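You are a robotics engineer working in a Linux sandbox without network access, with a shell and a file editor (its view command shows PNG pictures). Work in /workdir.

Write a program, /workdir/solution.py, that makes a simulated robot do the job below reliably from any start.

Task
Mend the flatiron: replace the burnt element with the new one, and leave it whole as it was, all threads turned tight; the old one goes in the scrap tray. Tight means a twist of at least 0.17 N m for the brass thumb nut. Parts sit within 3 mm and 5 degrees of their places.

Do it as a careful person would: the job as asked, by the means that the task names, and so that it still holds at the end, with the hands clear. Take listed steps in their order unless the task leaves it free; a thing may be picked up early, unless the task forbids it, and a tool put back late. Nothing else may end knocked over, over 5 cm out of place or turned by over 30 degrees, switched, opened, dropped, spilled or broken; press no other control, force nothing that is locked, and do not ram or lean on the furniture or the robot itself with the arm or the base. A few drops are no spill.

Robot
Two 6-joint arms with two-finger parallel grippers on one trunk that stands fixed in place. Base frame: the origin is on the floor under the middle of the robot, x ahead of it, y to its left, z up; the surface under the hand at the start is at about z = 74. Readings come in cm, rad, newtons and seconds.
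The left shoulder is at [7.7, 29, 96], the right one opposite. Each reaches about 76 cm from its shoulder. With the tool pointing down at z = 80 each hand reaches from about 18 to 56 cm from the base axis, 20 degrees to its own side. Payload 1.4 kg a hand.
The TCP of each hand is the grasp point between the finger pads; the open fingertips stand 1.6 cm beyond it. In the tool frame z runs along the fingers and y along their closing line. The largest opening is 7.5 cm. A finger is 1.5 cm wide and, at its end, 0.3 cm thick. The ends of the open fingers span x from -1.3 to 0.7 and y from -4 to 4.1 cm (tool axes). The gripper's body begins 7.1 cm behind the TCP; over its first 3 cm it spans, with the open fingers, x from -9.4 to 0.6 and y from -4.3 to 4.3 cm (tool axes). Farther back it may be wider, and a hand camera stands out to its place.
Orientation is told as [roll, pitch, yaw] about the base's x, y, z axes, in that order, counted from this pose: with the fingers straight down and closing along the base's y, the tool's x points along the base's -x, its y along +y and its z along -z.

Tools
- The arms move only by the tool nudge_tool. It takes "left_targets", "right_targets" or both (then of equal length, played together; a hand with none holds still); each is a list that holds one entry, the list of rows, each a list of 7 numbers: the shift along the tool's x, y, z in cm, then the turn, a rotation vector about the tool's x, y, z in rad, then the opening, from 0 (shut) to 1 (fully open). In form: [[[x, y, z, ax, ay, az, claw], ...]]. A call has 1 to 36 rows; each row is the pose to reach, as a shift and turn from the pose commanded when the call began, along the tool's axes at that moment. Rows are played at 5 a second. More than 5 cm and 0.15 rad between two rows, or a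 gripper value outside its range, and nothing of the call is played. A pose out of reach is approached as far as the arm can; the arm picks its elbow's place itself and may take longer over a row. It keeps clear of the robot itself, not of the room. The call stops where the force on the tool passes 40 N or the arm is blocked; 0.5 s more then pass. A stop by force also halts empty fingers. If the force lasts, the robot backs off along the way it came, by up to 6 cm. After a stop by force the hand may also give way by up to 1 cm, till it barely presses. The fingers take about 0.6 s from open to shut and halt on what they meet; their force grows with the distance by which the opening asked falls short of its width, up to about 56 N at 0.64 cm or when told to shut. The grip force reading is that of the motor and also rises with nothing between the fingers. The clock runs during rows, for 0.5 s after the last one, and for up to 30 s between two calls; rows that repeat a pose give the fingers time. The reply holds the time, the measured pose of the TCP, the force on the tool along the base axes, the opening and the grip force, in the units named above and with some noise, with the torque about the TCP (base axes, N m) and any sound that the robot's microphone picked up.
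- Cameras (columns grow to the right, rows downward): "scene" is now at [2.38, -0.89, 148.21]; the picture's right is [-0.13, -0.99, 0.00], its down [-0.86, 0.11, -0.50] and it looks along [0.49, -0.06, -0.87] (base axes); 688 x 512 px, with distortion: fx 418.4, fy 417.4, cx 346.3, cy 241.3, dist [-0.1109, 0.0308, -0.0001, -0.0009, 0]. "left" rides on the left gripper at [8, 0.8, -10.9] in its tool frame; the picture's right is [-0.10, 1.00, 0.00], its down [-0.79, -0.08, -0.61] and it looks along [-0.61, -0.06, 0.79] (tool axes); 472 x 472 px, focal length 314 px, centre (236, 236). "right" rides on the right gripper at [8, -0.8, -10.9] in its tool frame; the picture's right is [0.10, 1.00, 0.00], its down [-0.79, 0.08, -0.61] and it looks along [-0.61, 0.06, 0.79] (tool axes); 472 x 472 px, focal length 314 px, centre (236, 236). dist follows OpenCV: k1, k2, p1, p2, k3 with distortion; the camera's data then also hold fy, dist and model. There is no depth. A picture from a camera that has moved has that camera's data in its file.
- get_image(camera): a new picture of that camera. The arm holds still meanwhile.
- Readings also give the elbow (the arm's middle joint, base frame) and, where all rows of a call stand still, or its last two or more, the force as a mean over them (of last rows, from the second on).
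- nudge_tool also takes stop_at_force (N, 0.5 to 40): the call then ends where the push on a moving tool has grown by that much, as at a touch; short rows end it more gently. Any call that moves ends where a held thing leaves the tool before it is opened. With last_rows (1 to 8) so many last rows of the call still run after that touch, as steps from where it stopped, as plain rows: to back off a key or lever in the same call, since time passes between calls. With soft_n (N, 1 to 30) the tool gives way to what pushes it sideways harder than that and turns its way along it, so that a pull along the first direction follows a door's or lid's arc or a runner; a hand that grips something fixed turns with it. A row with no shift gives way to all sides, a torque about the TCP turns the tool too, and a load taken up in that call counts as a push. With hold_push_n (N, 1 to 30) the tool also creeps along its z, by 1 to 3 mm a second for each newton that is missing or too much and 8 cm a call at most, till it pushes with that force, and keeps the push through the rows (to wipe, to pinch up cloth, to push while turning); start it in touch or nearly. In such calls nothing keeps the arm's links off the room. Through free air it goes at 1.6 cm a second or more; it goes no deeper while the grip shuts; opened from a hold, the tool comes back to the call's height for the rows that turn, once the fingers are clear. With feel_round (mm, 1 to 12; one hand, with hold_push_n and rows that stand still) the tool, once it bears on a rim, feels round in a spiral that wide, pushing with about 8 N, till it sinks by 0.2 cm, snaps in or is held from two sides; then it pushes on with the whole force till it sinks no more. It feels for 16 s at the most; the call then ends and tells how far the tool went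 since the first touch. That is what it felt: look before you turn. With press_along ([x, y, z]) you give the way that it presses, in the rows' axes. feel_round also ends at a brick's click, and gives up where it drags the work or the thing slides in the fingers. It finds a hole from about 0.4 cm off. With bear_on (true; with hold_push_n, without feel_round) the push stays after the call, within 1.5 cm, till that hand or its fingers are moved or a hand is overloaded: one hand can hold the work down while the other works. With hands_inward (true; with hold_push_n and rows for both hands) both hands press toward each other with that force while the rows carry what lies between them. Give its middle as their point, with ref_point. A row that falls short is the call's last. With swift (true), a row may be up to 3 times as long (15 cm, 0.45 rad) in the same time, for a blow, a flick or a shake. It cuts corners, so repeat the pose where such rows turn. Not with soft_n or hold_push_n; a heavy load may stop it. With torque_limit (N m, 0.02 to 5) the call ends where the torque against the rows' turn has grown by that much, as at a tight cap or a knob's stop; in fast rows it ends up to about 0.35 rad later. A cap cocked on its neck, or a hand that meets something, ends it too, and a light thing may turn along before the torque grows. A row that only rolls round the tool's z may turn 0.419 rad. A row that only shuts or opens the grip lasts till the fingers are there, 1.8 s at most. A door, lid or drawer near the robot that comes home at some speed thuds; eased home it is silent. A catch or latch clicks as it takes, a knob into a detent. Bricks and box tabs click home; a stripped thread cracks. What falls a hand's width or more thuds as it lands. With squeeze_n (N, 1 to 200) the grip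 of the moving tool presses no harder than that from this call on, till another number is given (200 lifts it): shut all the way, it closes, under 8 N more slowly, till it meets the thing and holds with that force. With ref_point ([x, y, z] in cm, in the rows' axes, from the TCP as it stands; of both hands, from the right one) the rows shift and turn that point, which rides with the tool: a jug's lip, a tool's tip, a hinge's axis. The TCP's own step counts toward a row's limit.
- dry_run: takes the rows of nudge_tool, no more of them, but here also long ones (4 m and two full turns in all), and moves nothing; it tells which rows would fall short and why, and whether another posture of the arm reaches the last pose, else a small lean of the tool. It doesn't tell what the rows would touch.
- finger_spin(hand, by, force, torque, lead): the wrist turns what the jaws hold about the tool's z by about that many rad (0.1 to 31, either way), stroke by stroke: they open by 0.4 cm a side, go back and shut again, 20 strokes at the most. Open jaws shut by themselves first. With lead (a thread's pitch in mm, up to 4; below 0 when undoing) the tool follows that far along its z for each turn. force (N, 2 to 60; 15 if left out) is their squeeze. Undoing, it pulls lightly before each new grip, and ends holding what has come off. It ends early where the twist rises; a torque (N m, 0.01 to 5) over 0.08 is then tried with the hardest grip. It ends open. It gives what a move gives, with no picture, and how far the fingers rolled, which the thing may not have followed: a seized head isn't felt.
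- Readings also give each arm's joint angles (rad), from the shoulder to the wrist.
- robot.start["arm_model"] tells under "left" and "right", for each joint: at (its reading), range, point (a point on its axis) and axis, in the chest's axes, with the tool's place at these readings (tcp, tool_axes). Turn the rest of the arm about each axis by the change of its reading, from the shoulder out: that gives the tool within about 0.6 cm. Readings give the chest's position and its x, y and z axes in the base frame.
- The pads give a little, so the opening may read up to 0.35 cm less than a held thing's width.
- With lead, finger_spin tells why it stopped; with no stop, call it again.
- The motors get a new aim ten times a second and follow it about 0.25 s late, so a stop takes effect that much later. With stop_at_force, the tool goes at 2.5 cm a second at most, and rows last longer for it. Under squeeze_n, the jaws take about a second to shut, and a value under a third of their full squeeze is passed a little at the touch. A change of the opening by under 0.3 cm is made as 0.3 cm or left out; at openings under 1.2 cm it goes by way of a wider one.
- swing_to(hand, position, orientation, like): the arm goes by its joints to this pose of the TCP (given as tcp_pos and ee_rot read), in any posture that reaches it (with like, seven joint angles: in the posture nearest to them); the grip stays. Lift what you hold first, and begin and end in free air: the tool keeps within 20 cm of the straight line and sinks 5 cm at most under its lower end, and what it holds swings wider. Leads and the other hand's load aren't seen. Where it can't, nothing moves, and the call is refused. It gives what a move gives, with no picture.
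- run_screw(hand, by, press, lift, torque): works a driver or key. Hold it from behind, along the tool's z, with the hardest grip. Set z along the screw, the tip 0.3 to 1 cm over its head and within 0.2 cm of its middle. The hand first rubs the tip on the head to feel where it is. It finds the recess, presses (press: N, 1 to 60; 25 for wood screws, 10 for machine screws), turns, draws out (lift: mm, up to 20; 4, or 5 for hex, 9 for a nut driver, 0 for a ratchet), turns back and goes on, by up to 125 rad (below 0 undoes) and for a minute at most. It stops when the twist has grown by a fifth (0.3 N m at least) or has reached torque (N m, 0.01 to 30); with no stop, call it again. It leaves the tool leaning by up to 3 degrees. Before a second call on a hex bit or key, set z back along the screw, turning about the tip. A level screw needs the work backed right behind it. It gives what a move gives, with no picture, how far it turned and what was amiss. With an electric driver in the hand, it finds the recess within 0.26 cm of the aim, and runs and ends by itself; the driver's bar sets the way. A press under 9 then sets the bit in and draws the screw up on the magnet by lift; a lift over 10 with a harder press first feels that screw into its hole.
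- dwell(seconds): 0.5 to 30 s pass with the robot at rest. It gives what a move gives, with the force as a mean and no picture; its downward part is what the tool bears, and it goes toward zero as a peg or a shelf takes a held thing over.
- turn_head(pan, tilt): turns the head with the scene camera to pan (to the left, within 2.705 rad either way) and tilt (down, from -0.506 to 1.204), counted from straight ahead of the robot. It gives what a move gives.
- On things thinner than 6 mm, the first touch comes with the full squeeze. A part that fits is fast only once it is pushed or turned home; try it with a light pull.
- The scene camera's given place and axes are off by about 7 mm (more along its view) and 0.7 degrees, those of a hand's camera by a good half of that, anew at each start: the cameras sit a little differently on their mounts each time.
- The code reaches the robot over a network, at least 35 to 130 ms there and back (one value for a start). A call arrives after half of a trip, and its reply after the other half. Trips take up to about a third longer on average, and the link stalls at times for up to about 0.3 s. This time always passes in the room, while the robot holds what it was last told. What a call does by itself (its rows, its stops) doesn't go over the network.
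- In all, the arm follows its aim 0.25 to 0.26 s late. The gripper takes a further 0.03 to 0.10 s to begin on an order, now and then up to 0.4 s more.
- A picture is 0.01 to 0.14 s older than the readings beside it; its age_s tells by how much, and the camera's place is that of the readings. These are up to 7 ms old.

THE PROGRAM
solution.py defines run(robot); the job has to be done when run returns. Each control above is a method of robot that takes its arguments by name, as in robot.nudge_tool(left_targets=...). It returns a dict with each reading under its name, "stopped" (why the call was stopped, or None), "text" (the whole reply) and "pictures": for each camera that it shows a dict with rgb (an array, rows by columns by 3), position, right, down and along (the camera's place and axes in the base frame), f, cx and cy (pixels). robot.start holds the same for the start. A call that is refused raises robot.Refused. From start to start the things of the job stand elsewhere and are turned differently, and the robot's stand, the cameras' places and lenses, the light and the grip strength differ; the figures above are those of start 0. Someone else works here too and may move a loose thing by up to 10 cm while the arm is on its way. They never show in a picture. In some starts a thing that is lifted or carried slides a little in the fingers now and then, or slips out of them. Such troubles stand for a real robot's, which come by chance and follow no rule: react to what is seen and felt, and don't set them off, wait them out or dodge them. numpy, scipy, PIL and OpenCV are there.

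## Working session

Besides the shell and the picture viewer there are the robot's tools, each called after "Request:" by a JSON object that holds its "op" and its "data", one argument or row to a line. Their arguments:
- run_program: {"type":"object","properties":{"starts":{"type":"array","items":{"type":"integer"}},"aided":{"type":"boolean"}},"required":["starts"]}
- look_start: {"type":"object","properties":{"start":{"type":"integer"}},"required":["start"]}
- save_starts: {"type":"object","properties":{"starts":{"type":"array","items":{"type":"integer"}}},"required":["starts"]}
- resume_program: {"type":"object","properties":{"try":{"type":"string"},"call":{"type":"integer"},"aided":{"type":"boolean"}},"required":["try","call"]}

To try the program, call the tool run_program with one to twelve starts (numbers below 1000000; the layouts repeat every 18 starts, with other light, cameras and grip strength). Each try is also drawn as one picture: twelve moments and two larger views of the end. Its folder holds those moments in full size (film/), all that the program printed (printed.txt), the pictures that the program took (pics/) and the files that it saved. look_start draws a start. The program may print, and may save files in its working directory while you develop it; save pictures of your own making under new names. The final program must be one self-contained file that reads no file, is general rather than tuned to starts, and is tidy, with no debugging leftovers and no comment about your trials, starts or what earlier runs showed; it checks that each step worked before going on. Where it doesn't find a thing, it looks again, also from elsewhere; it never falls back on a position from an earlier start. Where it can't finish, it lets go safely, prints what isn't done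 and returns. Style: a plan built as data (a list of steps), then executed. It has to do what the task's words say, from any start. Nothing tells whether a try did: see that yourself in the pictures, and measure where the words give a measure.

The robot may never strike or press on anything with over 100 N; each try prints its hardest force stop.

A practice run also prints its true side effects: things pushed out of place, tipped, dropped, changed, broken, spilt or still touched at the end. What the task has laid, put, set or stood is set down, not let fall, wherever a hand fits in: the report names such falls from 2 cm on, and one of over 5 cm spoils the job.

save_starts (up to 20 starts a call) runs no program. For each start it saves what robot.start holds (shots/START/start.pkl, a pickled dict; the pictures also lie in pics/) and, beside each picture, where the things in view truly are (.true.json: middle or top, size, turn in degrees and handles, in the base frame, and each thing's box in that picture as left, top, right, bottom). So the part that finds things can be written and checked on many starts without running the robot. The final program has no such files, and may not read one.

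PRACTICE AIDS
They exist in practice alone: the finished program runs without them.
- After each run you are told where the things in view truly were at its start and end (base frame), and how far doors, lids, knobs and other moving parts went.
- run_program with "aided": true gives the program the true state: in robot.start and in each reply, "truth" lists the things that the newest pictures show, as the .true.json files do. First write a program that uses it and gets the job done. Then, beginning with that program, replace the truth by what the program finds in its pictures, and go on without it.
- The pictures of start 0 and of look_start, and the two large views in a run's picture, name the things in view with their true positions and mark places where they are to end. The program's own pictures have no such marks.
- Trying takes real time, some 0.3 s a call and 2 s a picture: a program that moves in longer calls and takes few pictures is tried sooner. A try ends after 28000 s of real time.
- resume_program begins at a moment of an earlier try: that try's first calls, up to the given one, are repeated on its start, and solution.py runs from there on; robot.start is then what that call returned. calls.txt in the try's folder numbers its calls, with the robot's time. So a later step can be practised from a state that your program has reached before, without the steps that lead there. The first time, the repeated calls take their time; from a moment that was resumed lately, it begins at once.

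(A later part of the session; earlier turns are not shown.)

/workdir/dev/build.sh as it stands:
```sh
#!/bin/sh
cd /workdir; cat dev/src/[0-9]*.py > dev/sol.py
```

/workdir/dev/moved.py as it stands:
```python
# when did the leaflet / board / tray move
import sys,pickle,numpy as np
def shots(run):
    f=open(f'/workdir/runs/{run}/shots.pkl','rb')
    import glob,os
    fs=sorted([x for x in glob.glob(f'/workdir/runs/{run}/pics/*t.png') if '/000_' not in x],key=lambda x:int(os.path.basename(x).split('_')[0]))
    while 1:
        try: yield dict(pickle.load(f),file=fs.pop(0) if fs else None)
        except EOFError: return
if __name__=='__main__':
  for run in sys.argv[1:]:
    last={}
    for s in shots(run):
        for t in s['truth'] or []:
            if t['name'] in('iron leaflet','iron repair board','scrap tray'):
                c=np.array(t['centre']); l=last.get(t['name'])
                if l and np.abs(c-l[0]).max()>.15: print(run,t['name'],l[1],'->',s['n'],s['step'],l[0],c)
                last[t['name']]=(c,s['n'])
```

```bash
cd /workdir; cat dev/src/50_bench.py dev/src/60_looking.py
```

```text
# --------------------------------------------------------------------------------- the bench

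@functools.cache
def footprint(name):
    """Points spread over the underside of the room that a thing takes up."""
    prism = BULK[name][0]
    spots = np.vstack([prism.outline, prism.rim[4::9], 0.35 * prism.rim[::16] + 0.65 * prism.rim.mean(0)])
    return np.c_[spots, np.full(len(spots), prism.bottom)]


def clearance(points, prisms):
    """The least distance of each set of points from the prisms."""
    return np.min([np.maximum(prism.outside(points), points[..., 2] - prism.top).min(-1) for prism in prisms], axis=0)


class Bench:
    """The robot and what it knows: the `places` of the loose things, the `seats` of the parts
    that ride on a `carrier`, and the `spots` that are kept free to lay things on."""

    def __init__(self, robot):
        self.robot = robot
        self.arms = self.right, self.left = Arm(robot, "right"), Arm(robot, "left")
        self.scene_error, self.levelling = np.eye(4), np.eye(4)
        self.places, self.spots, self.home, self.fallen = {"robot": np.eye(4)}, {}, None, None
        self.carrier = {name: "soleplate" for name in SEATS if name != "new element"}
        self.seats = dict(SEATS)
        self.random = np.random.default_rng(0)

    def root(self, name):
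        return self.carrier.get(name, name)

    def riders(self, name):
        return [rider for rider in self.carrier if self.carrier[rider] == name]

    def pose_of(self, name):
        return self.places[self.carrier[name]] @ self.seats[name] if name in self.carrier else self.places[name]

    def shape(self, name, only=None):
        """A loose thing with its riders. With `only`, the other parts just hide that one."""
        members = [(name, np.eye(4))] + [(rider, self.seats[rider]) for rider in self.riders(name)]
        return [prism.moved(seat, only in (None, member)) for member, seat in members for prism in SHAPES[member]]

    def attach(self, name, carrier, seat):
        self.places.pop(name, None)
        self.carrier[name], self.seats[name] = carrier, seat

    def detach(self, name):
        self.places[name] = self.pose_of(name)
        self.carrier.pop(name, None)

    def obstacles(self, *ignored, spots=()):
        ignored = {*ignored, *(arm.held for arm in self.arms)}
        return [prism.moved(T) for name, T in [*self.places.items(), *spots] if name not in ignored
                for prism in BULK[name]]

    def random_spots(self, count):
        return self.places["board"] @ flat(*self.random.uniform([-39, -14, 0, -2], [39, 14, 0, 2], (count, 4)).T)

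    def support(self, name, spots):
        """How far the bearing part of a thing lies inside the board's edge."""
        core = footprint(name) * [0.75, 0.6, 1] - [1.5, 0, 0]
        return -SHAPES["board"][0].outside(apply(inverse(self.places["board"]) @ spots, core)).max(-1)


# ---------------------------------------------------------------------------------- planning

AMPLE = 2.5
BENEATH = {"new element": "sticks", "plate": "burnt element", "burnt element": "tray"}


def reach_ease(bench, arm, tools, lift=5.):
    wrist_room = clearance(apply(inverse(bench.places["board"]), arm.wrist(tools)), BULK["board"])
    return np.min([arm.leeway(tools), arm.leeway(raised(tools, lift)), wrist_room], axis=0)


def hold_ease(bench, arm, name, hold, places):
    """The margin, of reach and of room, with which a hand can take a thing at these places."""
    tools = places @ hold.tool
    room = clearance(apply(tools, hand_hull(hold.opening)), bench.obstacles(name, BENEATH.get(name)))
    return np.minimum(np.minimum(reach_ease(bench, arm, tools), room), AMPLE)


def grips(bench, name):
    return [(arm, hold._replace(yaw=hold.yaw - flip, pitch=pitch)) for arm in bench.arms for hold in HOLDS[name]
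            for flip in (0, np.pi) for pitch in (0, -0.25, 0.25, -0.5, 0.5, -0.7)]


def grip_eases(bench, name, places):
    """How well each grip suits each place; upright grips are liked best."""
    return np.array([hold_ease(bench, arm, name, hold, places) - abs(hold.pitch) for arm, hold in grips(bench, name)])


def work_at(name):
    """The tool poses, each with its gap and lift, that the right hand takes up at a thing's spot."""
    if name == "soleplate":
        return [(SEATS[part] @ HOLDS[part][0].tool, HOLDS[part][0].opening, STUD_TOP + 3.5 - SEATS[part][2, 3])
                for part in SEATS]
    holds = [HOLDS[name][0]] + [WEDGE._replace(opening=WEDGE.width)] * (name == "plate")
    return [(hold.tool, hold.opening, 5.) for hold in holds]


@functools.cache
def claim(name):
    """Points on a thing at its spot and on the hand that works there."""
    points = [apply(tool, hand_hull(gap)) for tool, gap, _ in work_at(name)]
    if name == "soleplate":
        points.append(np.c_[disc(SHAFT, 0, 11.5) * [1.4, 1], np.full(20, 19.5)])
    return np.unique(np.vstack([footprint(name), *points]), axis=0)


def work_ease(bench, name, spots, obstacles):
    """The margin, of reach and of room, with which the right hand can work on a thing at these spots."""
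    reaches = [reach_ease(bench, bench.right, spots @ tool, lift) for tool, _, lift in work_at(name)]
    rooms = [bench.support(name, spots), clearance(apply(spots, claim(name)), obstacles)]
    return np.minimum(np.min(reaches + rooms, axis=0), AMPLE)


def work_spots(bench, name, obstacles):
    spots = bench.random_spots(12000)
    spots = spots[np.minimum(bench.right.leeway(spots @ work_at(name)[0][0]), bench.support(name, spots)) > 0][:1500]
    spots = spots[work_ease(bench, name, spots, obstacles) > 0]
    if not len(spots):
        raise Trouble(f"there is no room for the {name}")
    return spots


def best_spot(bench, name, options, spots, ignored):
    """The option that leaves the most margin beside the spots of the other things, and that margin."""
    others = [(other, spot) for other, spot in spots.items() if other != name]
    ease = work_ease(bench, name, options, bench.obstacles(ignored, spots=others))
    for other, spot in others:
        ease = np.minimum(ease, clearance(apply(inverse(options) @ spot, claim(other)), BULK[name]))
    return options[ease.argmax()], ease.max()


def spot_for(bench, name):
    """The spot kept for a thing, or a new one if something lies there now."""
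    obstacles = bench.obstacles(name)
    if name not in bench.spots or work_ease(bench, name, bench.spots[name], obstacles) < 0:
        bench.spots[name] = best_spot(bench, name, work_spots(bench, name, obstacles), bench.spots, name)[0]
    return bench.spots[name]


def lay_out(bench, choices, fixed):
    """Give each thing a spot, then let them shuffle apart; gives the least margin and the spots."""
    spots, margins = dict(fixed), {}
    for shuffle in np.geomspace(2.5, 0.4, 9):
        for name in (name for name in choices if name not in fixed):
            tried = bench.random.choice(choices[name], 50)
            if name in spots:
                shifts = bench.random.normal(0, shuffle, (50, 4)) * [1, 1, 0, 0.1]
                tried = np.vstack([[spots[name]], spots[name] @ flat(*shifts.T), tried])
            spots[name], margins[name] = best_spot(bench, name, tried, spots, "soleplate")
        if min(margins.values()) >= AMPLE:
            break
    return min(margins.values()), spots


def arrange(bench):
    """Choose where the iron is worked on, at best where it stands, and where its parts wait."""
    obstacles, iron, element = bench.obstacles("soleplate"), bench.places["soleplate"], bench.places["new element"]
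    choices = {name: work_spots(bench, name, obstacles)
               for name in ("soleplate", "plate", "cover", "new element", "handle", "knob", "front nut", "rear nut")}
    for name in ("soleplate", "new element"):
        eases = grip_eases(bench, name, np.array([bench.places[name], *choices[name][:300]]))
        direct = np.minimum(eases[:, :1], eases[:, 1:]).max(0)
        choices[name] = choices[name][:300][direct > direct.max() - 0.6]
    at_hand = hold_ease(bench, bench.right, "new element", ELEMENT_HOLDS[0], element) > 0.5
    may_stay, best = work_ease(bench, "soleplate", iron, obstacles) > 1, 0.5
    for attempt in range(16):
        stays = may_stay and attempt < 2
        margin, spots = lay_out(bench, choices, dict([("new element", element)] * int(at_hand)
                                                     + [("soleplate", iron)] * int(stays)))
        if margin + stays / 2 > best:
            best, bench.spots = margin + stays / 2, spots
        if best > 2:
            break
    if not bench.spots:
        raise Trouble("there is no room to work on the board")


def needed_lift(bench, points):
    """How far each set of points has to rise to pass over the board and everything on it."""
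    tops = [np.where(prism.outside(points) < (1.8 if prism.top < FLOOR + 15 else 0), prism.top, FLOOR)
            for prism in bench.obstacles()]
    return np.maximum(np.max(tops - points[..., 2], axis=(0, -1)) + 1.8, 0)


def direct_ways(arm, goal):
    """Poses on the straight line to a goal, and on the curve along which the joints turn evenly."""
    curve = arm.forward(np.linspace(arm.joints(arm.aim), arm.joints(goal), 41))
    headings = np.unwrap(yaw_of(curve))
    turn = headings[-1] - headings[0]
    lean = step_between(arm.aim, flat(yaw=-turn) @ goal)[3:]
    straight = flat(yaw=np.linspace(0, turn, 41)) @ pose(turn=np.linspace(0, lean, 41)) @ arm.aim
    straight[:, :3, 3] = np.linspace(point(arm.aim), point(goal), 41)
    return straight, curve


def route(bench, arm, goal):
    """A low and short way from straight over the tool to straight over a goal. Loads stay over the board."""
    ways, early = [], np.interp(np.arange(41), [0, 8, 32], [0, 1, 0])[:, None]
    for size, direct in itertools.product(np.linspace(0, 9, 25), direct_ways(arm, goal)):
        first, last = detours = bench.random.normal(0, size, (2, 3)) * [1, 1, 0] * bench.random.integers(0, 2, (2, 1))
        way = pose(early * first + early[::-1] * last) @ direct
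        lift = np.pad(needed_lift(bench, arm.hull(way)), 1)
        lift = np.max([lift[:-2], lift[1:-1], lift[2:]], axis=0)
        way = raised(way, np.minimum(np.maximum.accumulate(lift), np.maximum.accumulate(lift[::-1])[::-1]))
        strain = max(0.2 - arm.leeway(way).min(), 0)
        overhang = max(1 - bench.support(arm.held, way @ arm.grasp).min(), 0) if arm.held else 0
        ways.append((way[:, 2, 3].mean() + 0.3 * np.linalg.norm(detours, axis=1).sum() + 10 * strain + overhang, way))
        if strain + overhang == 0 and lift.max() < max(lift[0], lift[-1], 4) + 1:
            break
    way = min(ways, key=lambda entry: entry[0])[1]
    if arm.leeway(way).min() < -2 or arm.leeway(goal) < -0.5:
        raise Trouble(f"the {arm.name} hand has no free way")
    return way


def travel(bench, arm, goal):
    """Move a hand through free air; the other one first gets out of the way."""
    if goal is not arm.rest:
        withdraw(bench, *(other for other in bench.arms if other is not arm))
    way, pace = route(bench, arm, goal), 2.5 if arm.held else 4.
    if way[0][2, 3] > arm.aim[2, 3] + 1:
        arm.follow(line(arm.aim, way[0], 2.))
    arm.swing(way, pace)
    if way[-1][2, 3] > goal[2, 3] + 0.2:
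        arm.follow(line(arm.aim, goal, 2.))


def withdraw(bench, *arms):
    for arm in arms or bench.arms:
        if arm.miss(arm.rest) > 3:
            travel(bench, arm, arm.rest)


# ----------------------------------------------------------------------------------- looking

ROUND = ("knob", "front nut", "rear nut")
LYING, STANDING, UNSURE = ([1, 1, z, tilt, tilt, 0.1] for z, tilt in ((0.02, 0.001), (0.05, 0.002), (0.7, 0.02)))


def sightings(bench, arm, target, margin=2.5):
    """Random tool poses in free air from which a hand's camera sees a point. A held thing only goes aside."""
    count, draw = 4000, bench.random.uniform
    if arm.held:
        tools = pose(draw([-13, -13, 0], [13, 13, 1], (count // 8, 3))) @ arm.aim
    else:
        heading = np.arctan2(*(target - arm.base[:3, 3])[1::-1])
        tools = (flat(yaw=heading + draw(-1.7, 1.7, count))
                 @ pose(turn=draw([-0.5, -0.7, 0], [0.5, 0.2, 0], (count, 3))) @ downward(0, 0, 0))
        sights = apply(arm.mount, draw([-0.3, -0.6, 1], [0.3, -0.1, 1], (count, 3)) * draw(17, 48, (count, 1)))
        tools[:, :3, 3] = target - np.einsum("nab,nb->na", tools[:, :3, :3], sights)
    tools = tools[(arm.leeway(tools) > 1) & (tools[:, 2, 3] < 108)]
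    hull = arm.hull(tools)
    tools = tools[np.minimum(clearance(hull, bench.obstacles()), hull[..., 2].min(-1) - FLOOR) > margin]
    if not len(tools):
        raise Trouble(f"the {arm.name} camera has no view")
    return tools


def snapshot(bench, arm):
    """A picture of the bench from a hand at rest, less what the hand holds."""
    arm.follow([arm.aim])
    return without_held(bench, arm, arm.photograph())


def without_held(bench, arm, picture):
    for prism in bench.shape(arm.held) if arm.held else []:
        picture.blank(apply(picture.tool @ arm.grasp, prism.corners()))
    return picture


def views(bench, arm, name, count, radius):
    """Pictures from different sides that show the most of a thing and of a rim round it."""
    corners = apply(bench.places[name], np.vstack([prism.corners() for prism in BULK[name]]))
    middle = corners.mean(0)
    points = corners + radius * unit((corners - middle) * [1, 1, 0])
    tools = sightings(bench, arm, middle)
    eyes = point(tools @ arm.mount)
    frame = without_held(bench, arm, arm.develop(bench.robot.start["pictures"][arm.name]))
    merit = (frame.shows(apply(frame.tool @ inverse(tools), points)).mean(1)
             - 0.012 * np.linalg.norm(eyes - middle, axis=1) + 0.5 * unit(eyes - middle)[:, 2])
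    pictures = []
    for _ in range(count):
        best = np.argmax(merit - 0.08 * np.abs(arm.joints(tools) - arm.joints(arm.aim)).max(1))
        merit += 0.025 * np.minimum(np.linalg.norm((eyes - eyes[best])[:, :2], axis=1), 12)
        travel(bench, arm, tools[best])
        pictures.append(snapshot(bench, arm))
    return pictures


def overview(bench):
    withdraw(bench)
    picture = Picture(bench.robot.get_image(camera="scene")["pictures"]["scene"])
    picture.eye = bench.levelling @ picture.given @ bench.scene_error
    return picture


def recognise(bench, name, pictures, radius, turn, spread=STANDING, guess=None):
    """Seek a loose thing round its last place, and note where it is; tells whether it was found."""
    shape, guess = bench.shape(name), bench.places[name] if guess is None else guess
    if name in ROUND:
        turn, spread = 0, [*LYING[:5], 1e-4]
    lean, trials = inverse(level(guess, guess[2, 3])) @ guess, []
    for score, T in search(shape, guess, pictures[-1], radius, turn):
        T, share, in_view = fit(shape, T @ lean, pictures[-1:], spread)
        taken = radius > 5 and any(apart(T, bench.places[other]) < 2 for other in (*SEATS, "soleplate")
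                                   if other in bench.places and other != name)
        trials.append((0 if taken else (score / max(in_view, 0.4) + share * min(in_view / 0.25, 1)) / 2, T))
    merit, T = max(trials, key=lambda trial: trial[0])
    T, share, _ = fit(shape, T, pictures, spread)
    found = min(merit, share) > (0.35 if name == "board" else 0.5)
    if found:
        bench.places[name] = T
    return found


def glance(bench, arm, name):
    """Look for a loose thing from where the hand is."""
    return recognise(bench, name, [snapshot(bench, arm)], 1.5, 0.12)


def locate(bench, arm, name):
    """Find a loose thing from close by; if it is gone, seek it with the head's camera and from afar."""
    def from_near():
        return recognise(bench, name, views(bench, arm, name, 2, 1.5), 4, 0.2, UNSURE)

    def from_head():
        return recognise(bench, name, [overview(bench)], 42, np.pi, LYING, lying @ flat(*point(inverse(lying) @ board)))

    def from_afar():
        bench.places[name] = lying
        return any(recognise(bench, name, [picture], 14, np.pi) for picture in views(bench, arm, name, 3, 12))

    board, lying = bench.places["board"], level(bench.places[name], FLOOR)
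    if not (from_near() or from_head() and from_near() or from_afar() and from_near()):
        raise Trouble(f"the {name} is not to be seen")


def check_grasp(bench, arm):
    """See how the held thing lies in the fingers."""
    if abs(arm.gap - arm.hold.width) > 0.5:
        raise Trouble(f"the {arm.held} has slipped")
    shape, picture = bench.shape(arm.held), arm.photograph()
    spread = [0.3, 0.3, 0.03, 0.01, 0.01, 1e-4] if arm.held in ROUND else [0.3, 0.3, 0.1, 0.03, 0.03, 0.03]
    trials = []
    for x, z, turn in itertools.product((0, -0.5, 0.5), (0, 0.4), (0, -0.1, 0.1)):
        guess = arm.pose @ pose((x, 0, z + 1), (0, turn, 0)) @ pose((0, 0, -1)) @ arm.grasp
        T, share, _ = fit(shape, guess, [picture], spread, (12, 8, 6, 4, 3, 2, 2))
        trials.append((share - 0.12 * bool(trials), T))
        if trials[-1][0] > 0.72:
            break
    share, T = max(trials, key=lambda trial: trial[0])
    if share > 0.4:
        arm.grasp = inverse(arm.pose) @ T
    return picture


def sits(bench, name, pictures):
    """Whether pictures show a part in its seat."""
    carrier = bench.carrier[name]
    place, seat = bench.places[carrier], bench.seats[name]
    spread = [0.3, 0.3, 0.3] + [1e-4 if name in ROUND else 0.02] * 3
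    T, share, _ = fit(bench.shape(carrier, name), place, pictures, spread)
    off = step_between(place @ seat, T @ seat)
    return share > 0.45 and np.linalg.norm(off[:3]) < 0.4 and np.linalg.norm(off[3:]) < 0.08


def find_fallen(bench, arm, name):
    """A part that slips over the studs falls into its seat; else it lies on the board."""
    lying = bench.places[name]
    if name in SEATS and apart(lying, bench.places["soleplate"] @ SEATS[name]) < 3:
        pictures = views(bench, arm, "soleplate", 2, 1.5)
        bench.attach(name, "soleplate", raised(SEATS[name], THREAD * name.endswith("nut")))
        if recognise(bench, "soleplate", pictures, 4, 0.2) and sits(bench, name, pictures):
            for rider in bench.riders(name):
                bench.attach(rider, "soleplate", SEATS[rider])
            return
        bench.detach(name)
        bench.places[name] = lying
    locate(bench, arm, name)


# ------------------------------------------------------------------------------------ survey

def find_things(bench):
    """Find the board and what lies on it with the head's camera."""
    picture, guess = overview(bench), flat(42, -10, FLOOR, -np.pi / 2)
    for name, height, radius, turn in [("board", 0, 30, np.pi / 2), ("soleplate", 0, 42, np.pi),
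                                       ("tray", 0, 45, np.pi / 2), ("new element", STICK_HEIGHT, 45, np.pi)]:
        ranges = [(bench.places[name], 4, 0.1)] if name in bench.places else []
        if not any(recognise(bench, name, [picture], *extent, LYING, level(middle, FLOOR + height))
                   for middle, *extent in [*ranges, (guess, radius, turn)]):
            pan, tilt = bench.robot.start["head pan, tilt"] + bench.random.uniform(-0.15, 0.15, 2)
            bench.robot.turn_head(pan=float(pan), tilt=float(tilt))
            raise Trouble(f"the {name} is not to be seen")
        guess = bench.places["board"] = level(bench.places["board"], FLOOR)
    bench.places["sticks"] = level(bench.places["new element"], FLOOR)


def clear_view(bench):
    for arm in bench.arms:
        arm.reset_aim()
        arm.swing([arm.rest])


def tour(bench, arm, count=12):
    """Pictures of the leaflet and the iron from postures that differ as much as they can."""
    tools = sightings(bench, arm, point(bench.places["board"], 0, 12, 2), 7)
    tools = tools[arm.hull(tools)[..., 2].min(1) > FLOOR + STUD_TOP + 4.5]
    joints, chosen, pictures, slips = arm.joints(tools), [0], [], []
    while len(chosen) < count:
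        chosen.append(np.linalg.norm((joints[:, None] - joints[chosen]) / joints.std(0), axis=2).min(1).argmax())
    while chosen:
        chosen.sort(key=lambda k: -np.abs(joints[k] - arm.joints(arm.aim)).max())
        arm.swing([tools[chosen.pop()]])
        pictures.append(snapshot(bench, arm))
        slips.append(step_between(np.eye(4), inverse(arm.reading) @ pictures[-1].given @ inverse(arm.given_mount)))
    arm.swing([arm.rest])
    usual = pose(*np.median(slips, axis=0).reshape(2, 3))
    arm.given_mount = usual @ arm.given_mount
    for picture in pictures:
        picture.tool = picture.tool @ inverse(usual)
    return pictures


def calibrate_arms(bench):
    scene, pictures = overview(bench), {arm: tour(bench, arm) for arm in bench.arms}
    for arm in bench.arms:
        arm.mount = mount_from_fingers(arm, pictures[arm])
    bench.scene_error = calibrate(scene, pictures)


def measure_things(bench):
    """The iron stands level on the board, so it tells how the calibrated frame has to be set straight."""
    locate(bench, bench.right, "soleplate")
    bench.home = level(bench.places["soleplate"], FLOOR)
    shift = bench.home @ inverse(bench.places["soleplate"])
    bench.levelling = shift @ bench.levelling
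    for arm in bench.arms:
        arm.shift(shift)
    find_things(bench)
    bench.places["soleplate"] = bench.home
    locate(bench, bench.right, "new element")
```

```bash
cd /workdir; cat dev/src/70_handling.py dev/src/80_plan.py
```

```text
# ---------------------------------------------------------------------------------- handling

def over(bench, name, tool):
    """A tool pose raised till the fingers are clear of the thing that a part belongs to."""
    root = bench.root(name)
    top = bench.places[root][2, 3] + BULK[root][-1].top
    return raised(tool, max(top + 3.6 - tool[2, 3], 4.5))


def reach_for(bench, arm, name, hold):
    """Set the fingers round a part, after a last look from just above it."""
    root = bench.root(name)
    expected, arm.opening = bench.places[root], hold.opening
    travel(bench, arm, over(bench, name, bench.pose_of(name) @ hold.tool))
    if not glance(bench, arm, root):
        locate(bench, arm, root)
        if apart(bench.places[root], expected) > 2:
            raise Trouble(f"the {root} has been moved")
        travel(bench, arm, over(bench, name, bench.pose_of(name) @ hold.tool))
    tool = bench.pose_of(name) @ hold.tool
    arm.glide(over(bench, name, tool), 0.35)
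    arm.glide(tool)


def grip(arm, name, hold, squeeze=45):
    arm.set_fingers(0, squeeze)
    if abs(arm.gap - hold.width) > 0.4:
        arm.set_fingers(hold.opening)
        raise Trouble(f"the fingers missed the {name}")


def lift(bench, arm, name, hold):
    """Raise a gripped part off the board or off the studs."""
    rise = ENTRY[name] + 2.2 if bench.carrier.get(name) == "soleplate" else 3.
    arm.origin = bench.places.get(name)
    bench.detach(name)
    arm.held, arm.hold, arm.grasp = name, hold, inverse(arm.pose) @ bench.places[name]
    arm.grasp = flat(y=-point(arm.grasp, *hold.spot)[1]) @ arm.grasp
    goal, weight = raised(arm.pose, rise), sum(WEIGHT[member] for member in [name, *bench.riders(name)])
    arm.follow([raised(arm.pose, 0.3)] * int(1 + weight / 2), load=weight)
    arm.glide(goal, 0.6)


def take(bench, arm, name, hold):
    reach_for(bench, arm, name, hold)
    grip(arm, name, hold, 200 if name == "soleplate" else 45)
    lift(bench, arm, name, hold)
    return check_grasp(bench, arm)


def lower(arm, place, slack):
    """Bring the held thing straight down till it stands, within `slack` of the height of a place."""
    def height():
        return point(inverse(place) @ arm.pose @ arm.grasp, *arm.hold.spot)[2] - arm.hold.spot[2]

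    stalls = 0
    while height() > -slack - 0.5 and stalls < 6:
        before = height()
        drop = 0.7 if stalls else np.clip(before - 0.2, 0.7, 1.6)
        arm.steer(place @ flat(z=before - drop) @ inverse(arm.grasp), pace=0.6)
        if before - height() > 0.3 * drop and arm.pressure < 0.95:
            stalls = 0
        elif height() < slack:
            return
        else:
            stalls += 1
            arm.wiggle(0.15 + 0.05 * stalls)
    raise Trouble(f"the {arm.held} doesn't come to rest in its place")


def let_go(bench, arm):
    """Open the fingers without dragging the thing, and rise clear of it."""
    name = arm.held
    arm.follow([arm.pose] * int(1 + arm.load / 2), load=0.)
    if name not in bench.carrier:
        bench.places[name] = arm.pose @ arm.grasp
    arm.held = None
    arm.set_fingers(arm.hold.opening)
    arm.glide(over(bench, name, arm.pose), 0.6)


def set_down(bench, arm, place):
    travel(bench, arm, raised(place @ inverse(arm.grasp), 2.2))
    check_grasp(bench, arm)
    lower(arm, place, 0.8)
    let_go(bench, arm)


def carry(bench, name, goal):
    """Bring a loose thing to a goal, by way of a free spot if no grip serves both ends."""
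    def move(place):
        ease = grip_eases(bench, name, np.array([bench.places[name], place])).min(1)
        if ease.max() < -0.7:
            raise Trouble(f"no hand can move the {name}")
        arm, hold = grips(bench, name)[np.argmax(ease + bench.random.normal(0, 0.08, len(ease)))]
        take(bench, arm, name, hold)
        set_down(bench, arm, place)

    ends = grip_eases(bench, name, np.array([bench.places[name], goal]))
    if ends.min(1).max() < 0.3:
        stops = bench.random_spots(2000)
        room = np.minimum(bench.support(name, stops), clearance(apply(stops, footprint(name)), bench.obstacles(name)))
        stops = stops[room > 2][:300]
        between = grip_eases(bench, name, stops)
        ease = np.min([np.minimum(between, end[:, None]).max(0) for end in ends.T], axis=0)
        if len(stops) and ease.max() > ends.min(1).max() + 0.1:
            move(stops[ease.argmax()])
    move(goal)


def depth_on_studs(bench, arm):
    """How far the held part has gone down past the tips of the studs or the shaft."""
    part = inverse(bench.places["soleplate"] @ SEATS[arm.held]) @ arm.pose @ arm.grasp
    return ENTRY[arm.held] - max(point(part, x)[2] for x in ([0] if arm.held in ROUND else STUDS))


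def tap_on(bench, arm):
    """Dab the held part on the tips, each time where its holes are likeliest to meet them.

    Gives the seat as it was felt, or None."""
    seat = bench.places["soleplate"] @ SEATS[arm.held]
    entry = seat @ flat(z=ENTRY[arm.held])
    offsets = np.array(list(itertools.product(np.linspace(-0.4, 0.4, 21), repeat=2)))
    odds = np.exp(-(offsets ** 2).sum(1) / (2 * 0.17 ** 2))
    travel(bench, arm, raised(entry @ inverse(arm.grasp), 2.5))
    check_grasp(bench, arm)
    for _ in range(6):
        target = entry @ flat(*offsets[odds.argmax()]) @ inverse(arm.grasp)
        arm.glide(raised(target, 0.4), 0.09)
        hover = arm.aim
        arm.steer(raised(target, -0.9), pace=0.35)
        check_grasp(bench, arm)
        if depth_on_studs(bench, arm) < 0.45:
            arm.wiggle()
            check_grasp(bench, arm)
        landed = point(inverse(seat) @ arm.pose @ arm.grasp)[:2]
        if depth_on_studs(bench, arm) > 0.45:
            return seat @ flat(*landed)
        odds *= 1 - 0.8 * np.exp(-((offsets - landed) ** 2).sum(1) / (2 * 0.12 ** 2))
        arm.follow(line(arm.aim, raised(hover, 0.3), 1.))
        check_grasp(bench, arm)
    return None


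def thread_on(bench, name):
    """Fetch a part and start it on the studs; gives its seat."""
    arm, hold = bench.right, HOLDS[name][0]
    if hold_ease(bench, arm, name, hold, bench.places[name]) < -0.1:
        carry(bench, name, spot_for(bench, name))
    take(bench, arm, name, hold)
    for _ in range(4):
        travel(bench, arm, bench.places["soleplate"] @ SEATS[name] @ flat(z=STUD_TOP + 2.5 - SEATS[name][2, 3])
               @ inverse(arm.grasp))
        locate(bench, arm, "soleplate")
        seat = tap_on(bench, arm)
        if seat is not None:
            return seat
    raise Trouble(f"the {name} doesn't go on")


# -------------------------------------------------------------------------------------- nuts

SWEEP, TIGHT = 1.7, 0.33


def nut_hold(bench, name, turn):
    """The hold on a nut with the wrist turned so far from its middle."""
    nut = bench.pose_of(name)
    heading = np.arctan2(*(nut[:3, 3] - bench.right.base[:3, 3])[1::-1])
    return NUT_HOLDS[0]._replace(yaw=heading + turn - yaw_of(nut))


def wrist_turn(bench, name):
    return wrap(yaw_of(bench.right.aim) - yaw_of(bench.pose_of(name) @ nut_hold(bench, name, 0).tool))


def turn_wrist(bench, name, end):
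    start = wrist_turn(bench, name)
    turns = np.linspace(start, end, int(abs(end - start) / 0.35) + 2)[1:]
    bench.right.follow([bench.pose_of(name) @ nut_hold(bench, name, turn).tool for turn in turns], swift=True)


def turns_out(bench, name):
    return (bench.seats[name] - SEATS[name])[2, 3] / PITCH


def stroke(bench, name, end, squeeze):
    """Grip a nut and turn it as far as the wrist goes."""
    grip(bench.right, name, NUT_HOLDS[0], squeeze)
    turns = turns_out(bench, name) + 0.93 * (end - wrist_turn(bench, name)) / (2 * np.pi)
    bench.seats[name] = raised(SEATS[name], np.clip(PITCH * turns, 0, THREAD))
    turn_wrist(bench, name, end)


def wind_back(bench, name, end):
    """Let a nut go, turn the wrist back, and see whether the iron has shifted."""
    arm = bench.right
    arm.set_fingers(NUT_HOLDS[0].opening)
    turn_wrist(bench, name, end)
    place, share, _ = fit(bench.shape("soleplate"), bench.places["soleplate"], [arm.photograph()],
                          [0.1, 0.1, 1e-3, 1e-4, 1e-4, 0.02], (12, 8, 6, 4, 3, 2))
    if share > 0.5:
        bench.places["soleplate"] = place


def comes_away(arm):
    """Try a gripped nut with a light pull."""
    start = arm.pose
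    for _ in range(2):
        arm.follow(line(arm.aim, raised(arm.aim, 0.7), 0.4))
        if arm.pressure < -0.9:
            break
    return arm.pose[2, 3] - start[2, 3] > 0.7


def unscrew(bench, name):
    arm = bench.right
    reach_for(bench, arm, name, nut_hold(bench, name, -SWEEP))
    for _ in range(20):
        stroke(bench, name, SWEEP, 25)
        if turns_out(bench, name) > THREAD / PITCH - 0.01 and comes_away(arm):
            bench.seats[name] = inverse(bench.places["soleplate"]) @ arm.pose @ inverse(NUT_HOLDS[0].tool)
            return lift(bench, arm, name, NUT_HOLDS[0])
        wind_back(bench, name, -SWEEP)
    raise Trouble(f"the {name} doesn't come off")


def turn_tight(bench, name):
    """Bear on a nut, so that the iron stays, and turn it in small steps; tells whether it got tight."""
    arm = bench.right
    grip(arm, name, NUT_HOLDS[0], 200)
    arm.follow(line(arm.aim, raised(arm.pose, -1.3), 0.7))
    twists = [0., 0.]
    while np.mean(twists[-2:]) < TIGHT and wrist_turn(bench, name) > -SWEEP:
        step = np.clip(0.5 * (TIGHT + 0.03 - max(twists[-2:])), 0.03, 0.13)
        arm.follow([stepped(arm.aim, vec(0, 0, 0, 0, 0, -step))])
        twists.append(arm.twist)
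    arm.follow(line(arm.aim, arm.pose, 0.7))
    return np.mean(twists[-2:]) >= TIGHT


# ------------------------------------------------------------------------------------- steps

def bring_iron(bench):
    if apart(bench.places["soleplate"], bench.spots["soleplate"]) > 1:
        carry(bench, "soleplate", bench.spots["soleplate"])
        locate(bench, bench.right, "soleplate")


def take_off(bench, name):
    arm = bench.right
    if bench.root(name) == "plate" != name:
        return
    if name not in bench.carrier:
        return carry(bench, name, spot_for(bench, name))
    if name.endswith("nut"):
        unscrew(bench, name)
    else:
        picture = take(bench, arm, name, HOLDS[name][0])
        if name == "plate":
            bench.places["plate"] = picture.tool @ arm.grasp
            bench.attach("burnt element", "plate", inverse(SEATS["plate"]) @ SEATS["burnt element"])
            if not sits(bench, "burnt element", [picture]):
                bench.attach("burnt element", "soleplate", SEATS["burnt element"])
    set_down(bench, arm, raised(spot_for(bench, name), 0.3 * len(bench.riders(name))))


def pry_apart(bench):
    """The burnt element may be baked onto the plate: spread the fingers between them."""
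    arm = bench.right
    if bench.carrier.get("burnt element") != "plate":
        return
    reach_for(bench, arm, "plate", WEDGE)
    for gap in np.linspace(4, WEDGE.width, 5):
        arm.set_fingers(gap)
    parted = arm.gap > WEDGE.width - 0.5
    arm.set_fingers(WEDGE.width - 1)
    arm.glide(over(bench, "plate", arm.pose), 0.6)
    if not parted:
        raise Trouble("the burnt element doesn't come off the plate")
    bench.detach("burnt element")
    bench.places["plate"] = bench.places["plate"] @ flat(1.4)
    bench.places["burnt element"] = bench.places["burnt element"] @ flat(-0.8)


def put_on(bench, name):
    arm = bench.right
    if name not in bench.carrier:
        lower(arm, thread_on(bench, name), 0.35)
        bench.attach(name, "soleplate", SEATS[name])
        let_go(bench, arm)
        pictures = [snapshot(bench, arm)]
    else:
        pictures = views(bench, arm, "soleplate", 2, 1.5)
    if not (recognise(bench, "soleplate", pictures, 1.5, 0.12) and sits(bench, name, pictures)):
        raise Trouble(f"the {name} doesn't sit right")


def screw_on(bench, name):
    arm = bench.right
    if name in bench.carrier:
        reach_for(bench, arm, name, nut_hold(bench, name, SWEEP))
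    else:
        thread_on(bench, name)
        bench.attach(name, "soleplate", raised(SEATS[name], THREAD))
        arm.held, arm.load = None, 0.
    while turns_out(bench, name) > 0.01:
        stroke(bench, name, -SWEEP, 9)
        wind_back(bench, name, SWEEP)
    for _ in range(6):
        if turn_tight(bench, name):
            arm.set_fingers(NUT_HOLDS[0].opening)
            return arm.glide(over(bench, name, arm.pose), 0.6)
        wind_back(bench, name, SWEEP)
    raise Trouble(f"the {name} doesn't get tight")


def scrap(bench):
    tray = bench.places["tray"]
    arm = min(bench.arms, key=lambda arm: apart(arm.base, tray))
    locate(bench, arm, "tray")
    goals = bench.places["tray"] @ flat(yaw=[0, np.pi]) @ flat(0.2, z=TRAY_FLOOR)
    here, *ends = grip_eases(bench, "burnt element", np.array([bench.places["burnt element"], *goals])).T
    carry(bench, "burnt element", goals[np.argmax(np.max(ends, 1) + np.minimum(ends, here).max(1).clip(0) / 2)])


def return_iron(bench):
    if apart(bench.places["soleplate"], bench.home) > 2.5:
        carry(bench, "soleplate", bench.home)


def inspect(bench):
    pictures = views(bench, bench.right, "soleplate", 2, 1.5)
    if not recognise(bench, "soleplate", pictures, 4, 0.2, UNSURE):
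        raise Trouble("the iron is not to be seen")
    for name in ("cover", "knob", "handle", "front nut", "rear nut"):
        if not sits(bench, name, pictures):
            raise Trouble(f"the {name} doesn't sit right")


# -------------------------------------------------------------------------------------- plan

PLAN = [
    ("clear the head's view", clear_view),
    ("find the things", find_things),
    ("calibrate the arms", calibrate_arms),
    ("measure the things", measure_things),
    ("share out the board", arrange),
    ("bring the iron within reach", bring_iron),
    ("undo the front nut", take_off, "front nut"),
    ("undo the rear nut", take_off, "rear nut"),
    ("take off the handle", take_off, "handle"),
    ("take off the knob", take_off, "knob"),
    ("take off the cover", take_off, "cover"),
    ("take off the plate", take_off, "plate"),
    ("take off the burnt element", take_off, "burnt element"),
    ("put on the new element", put_on, "new element"),
    ("free the plate", pry_apart),
    ("put on the plate", put_on, "plate"),
    ("put on the cover", put_on, "cover"),
    ("put on the knob", put_on, "knob"),
    ("put on the handle", put_on, "handle"),
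    ("tighten the front nut", screw_on, "front nut"),
    ("tighten the rear nut", screw_on, "rear nut"),
    ("scrap the burnt element", scrap),
    ("put the iron back", return_iron),
    ("inspect the iron", inspect),
    ("draw the hands back", withdraw),
]
ATTEMPTS = 6


def free_hand(bench, arm):
    """Put back whatever a hand still holds; what has slipped out of it is noted as fallen."""
    name = arm.held
    if name and abs(arm.gap - arm.hold.width) < 0.5:
        if name in SEATS and apart(arm.pose @ arm.grasp, bench.places["soleplate"] @ SEATS[name]) < 1.5:
            arm.glide(raised(arm.pose, max(depth_on_studs(bench, arm) + 2.2, 0)), 0.6)
        place, arm.origin = arm.origin, None
        set_down(bench, arm, spot_for(bench, name) if place is None else place)
    elif name:
        bench.places[name], bench.fallen = level(arm.pose @ arm.grasp, FLOOR), (arm, name)
        arm.held, arm.load = None, 0.
    if arm.opening == 0:
        arm.set_fingers(arm.gap + 1.3)


def recover(bench):
    """After a mishap, free the hands, draw them back and find what has fallen."""
    for arm in bench.arms:
        free_hand(bench, arm)
    withdraw(bench)
    for arm in bench.arms:
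        arm.reset_aim()
    if bench.fallen:
        find_fallen(bench, *bench.fallen)
        bench.fallen = None


def give_up(bench):
    for arm in bench.arms:
        free_hand(bench, arm)
    withdraw(bench)


def carry_out(bench, title, action, *arguments):
    for attempt in range(ATTEMPTS):
        try:
            if attempt and action is not give_up:
                recover(bench)
            action(bench, *arguments)
            return True
        except (Trouble, bench.robot.Refused) as trouble:
            print(f"Couldn't {title}: {trouble}.")
    return False


def run(robot):
    bench = Bench(robot)
    for number, step in enumerate(PLAN):
        if not carry_out(bench, *step):
            carry_out(bench, "let go safely", give_up)
            print("Not done: " + "; ".join(title for title, *_ in PLAN[number:]) + ".")
            return
    print("The iron is mended.")
```

```bash
cd /workdir; cat dev/lg.sh; cat dev/mk.py; ls dev; ls runs/019_start8 | head -30; grep -n "STEP\|TROUBLE" runs/019_start8/log.txt | cut -c1-160
```

```text
#!/bin/sh
# lg.sh run from to [width]
awk -v a=$2 -v b=$3 '$1>=a && $1<=b' /workdir/runs/$1/log.txt | sed -E 's/^ *([0-9]+) +[0-9.]+ +/\1 /; s/^([0-9]+ [rl]) [a-z_\/]*\/([a-z_]+\/[a-z_]+) /\1 \2 /; s/ +/ /g; s/\[ /[/g; s/ \]/]/g; s/ o[0-9]{4}_.*//' | cut -c1-${4:-190}
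# python dev/mk.py [stop=K] [fail=N] [resume=run:step]  -> solution.py with dev layer
import sys,os,pickle,base64
o=dict(a.split('=') for a in sys.argv[1:]); os.system('sh /workdir/dev/build.sh'); R=None
if 'resume' in o:
    run,k=o['resume'].split(':'); st=pickle.load(open(f'runs/{run}/state{k}.pkl','rb')); start=pickle.load(open(f'runs/{o.get("base",run)}/start.pkl','rb'))
    for c in start['pictures'].values(): c['rgb']=c['rgb'].shape
    R=base64.b64encode(pickle.dumps((int(k),st,start))); print('resume call',st['n'])
open('solution.py','w').write(open('dev/sol.py').read()+f'\nSTOP={o.get("stop")}; MAXFAIL={o.get("fail",99)}; RESUME={R}\n'+open('dev/dbg.py').read()+(open(o['extra']).read() if 'extra' in o else ''))
ba2.py
ba3.py
build.sh
c1.py
cal3_004_start0.pkl
cal3_004_start2.pkl
cal_004_start0.pkl
cal_004_start2.pkl
dbg.py
dense.py
dims.pkl
dims.py
dims2.py
e1.py
e10.py
e11.py
e12.py
e13.py
e2.py
e3.py
e4.py
e5.py
e6.py
e7.py
e8.py
e9.py
ed.py
fingers.pkl
fingers.py
fingers2.py
fitk.py
kp.py
lay.py
ld.py
lg.sh
lib0.py
lib1.py
m_016_start18.pkl
m_016_start19.pkl
m_016_start21.pkl
m_016_start29.pkl
m_016_start31.pkl
m_016_start33.pkl
mk.py
mock.sh
mont.py
moved.py
obs_004_start0.pkl
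obs_004_start2.pkl
ortho.py
pics_016_start18.pkl
pics_016_start19.pkl
pics_016_start21.pkl
pics_016_start29.pkl
pics_016_start31.pkl
pics_016_start33.pkl
sfm.py
sfm_004_start0.pkl
sfm_004_start2.pkl
short.sh
sol.py
src
src_019
t1.py
t2.py
t3.py
t4.py
t5.py
t6.py
t7.py
t8.py
truth_table.py
views.pkl
vis.py
x_016_start18.pkl
x_016_start19.pkl
x_016_start21.pkl
x_016_start29.pkl
x_016_start31.pkl
x_016_start33.pkl
calls.txt
film
film.png
log.txt
o0005_see_board.jpg
o0005_see_new_element.jpg
o0005_see_soleplate.jpg
o0005_see_tray.jpg
o0086_see_soleplate.jpg
o0088_see_board.jpg
o0088_see_new_element.jpg
o0088_see_soleplate.jpg
o0088_see_tray.jpg
o0094_see_new_element.jpg
o0098_see_soleplate.jpg
o0107_grasp_soleplate.jpg
o0109_grasp_soleplate.jpg
o0124_see_soleplate.jpg
o0127_see_soleplate.jpg
o0194_grasp_front_nut.jpg
o0204_see_soleplate.jpg
o0271_grasp_rear_nut.jpg
o0281_see_soleplate.jpg
o0292_grasp_handle.jpg
o0294_grasp_handle.jpg
o0304_see_soleplate.jpg
o0314_grasp_knob.jpg
o0317_grasp_knob.jpg
o0328_see_soleplate.jpg
o0342_grasp_cover.jpg
1:   0    0.0 STEP 0 clear the head's view 0
4:   4    6.7 STEP 1 find the things 7
12:   5    6.7 STEP 2 calibrate the arms 33
63:  80   99.2 STEP 3 measure the things 210
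84:  94  130.3 STEP 4 share out the board 242
85:  94  130.3 STEP 5 bring the iron within reach 257
122: 124  185.1 STEP 6 undo the front nut 389
240: 201  298.4 STEP 7 undo the rear nut 776
358: 278  413.5 STEP 8 take off the handle 1154
388: 301  438.4 STEP 9 take off the knob 1214
418: 324  462.9 STEP 10 take off the cover 1261
453: 352  494.5 STEP 11 take off the plate 1326
495: 381  528.3 STEP 12 take off the burnt element 1420
496: 381  528.3 STEP 13 put on the new element 1420
520: 400  551.2 TROUBLE the right hand has no free way
578: 435  593.9 TROUBLE the right hand has no free way
653: 483  654.6 TROUBLE the soleplate is not to be seen
707: 514  696.3 TROUBLE the right hand has no free way
761: 545  735.9 TROUBLE the right hand has no free way
815: 576  775.5 TROUBLE the right hand has no free way
816: 576  775.5 STEP 25 let go safely 1826
```

```bash
cd /workdir; cat dev/layer.py 2>/dev/null || ls dev/*.py; cat dev/ld.py
```

```text
dev/ba2.py
dev/ba3.py
dev/c1.py
dev/dbg.py
dev/dense.py
dev/dims.py
dev/dims2.py
dev/e1.py
dev/e10.py
dev/e11.py
dev/e12.py
dev/e13.py
dev/e2.py
dev/e3.py
dev/e4.py
dev/e5.py
dev/e6.py
dev/e7.py
dev/e8.py
dev/e9.py
dev/ed.py
dev/fingers.py
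dev/fingers2.py
dev/fitk.py
dev/kp.py
dev/lay.py
dev/ld.py
dev/lib0.py
dev/lib1.py
dev/mk.py
dev/mont.py
dev/moved.py
dev/ortho.py
dev/sfm.py
dev/sol.py
dev/t1.py
dev/t2.py
dev/t3.py
dev/t4.py
dev/t5.py
dev/t6.py
dev/t7.py
dev/t8.py
dev/truth_table.py
dev/vis.py
# load a saved state into a Bench (offline)
import sys,pickle; sys.path.insert(0,'/workdir/dev')
import sol; from sol import *
np.set_printoptions(precision=2,suppress=True,linewidth=200)
class R:
    class Refused(Exception): pass
def load(run,k):
    r=R(); r.start=pickle.load(open(f'/workdir/runs/{run}/start.pkl','rb')); st=pickle.load(open(f'/workdir/runs/{run}/state{k}.pkl','rb'))
    b=Bench(r); vars(b).update(st['bench'])
    for a in b.arms: vars(a).update(st['arms'][a.name]); a.hold=a.hold and Hold(*a.hold)
    return b
import glob,json
from moved import shots
def pic(run,s):
    f=[s['file']]
    d=dict(rgb=cv2.imread(f[0])[...,::-1],f=s['f'],cx=236,cy=236,position=[0,0,0],right=[1,0,0],down=[0,1,0],along=[0,0,1])
    class A: mount=inverse(s['tool'])@s['eye']; gap=s['gap']; pose=s['tool']
    P=Arm.develop(A,d); P.raw=d['rgb']; return P
def crop(P,items,size=400,pad=1.25,gamma=.7,label='',dots=True):
    pts=[]
    for shape,T in items:
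        p=apply(T,contour(shape,point(inverse(T)@P.eye))[0]); pts.append(P.project(p[P.shows(p)]))
    a=np.vstack(pts); c=(a.min(0)+a.max(0))/2; s=size/((a.max(0)-a.min(0)).max()*pad)
    M=np.array([[-s,0,size/2+s*c[0]],[0,-s,size/2+s*c[1]]]); im=cv2.warpAffine((255*(P.raw/255)**gamma).astype(np.uint8)[...,::-1].copy(),M,(size,size),flags=cv2.INTER_CUBIC)
    for q,col in zip(pts if dots else [],[(0,255,0),(255,0,255),(255,255,0)]):
        for u in q@M[:,:2].T+M[:,2]: cv2.circle(im,tuple((u*16).astype(int)),22,col,-1,cv2.LINE_AA,4)
    cv2.putText(im,str(label),(3,14),0,.5,(0,255,255)); return im
def sheet(ims,cols,f='/workdir/view/m.png'):
    ims=ims+[ims[0]*0]*(-len(ims)%cols); cv2.imwrite(f,np.vstack([np.hstack(ims[i:i+cols]) for i in range(0,len(ims),cols)]))
def bench_of(s):
    b=Bench.__new__(Bench); b.places,b.carrier,b.seats=dict(s['places']),dict(s['carrier']),dict(s['seats']); return b
```

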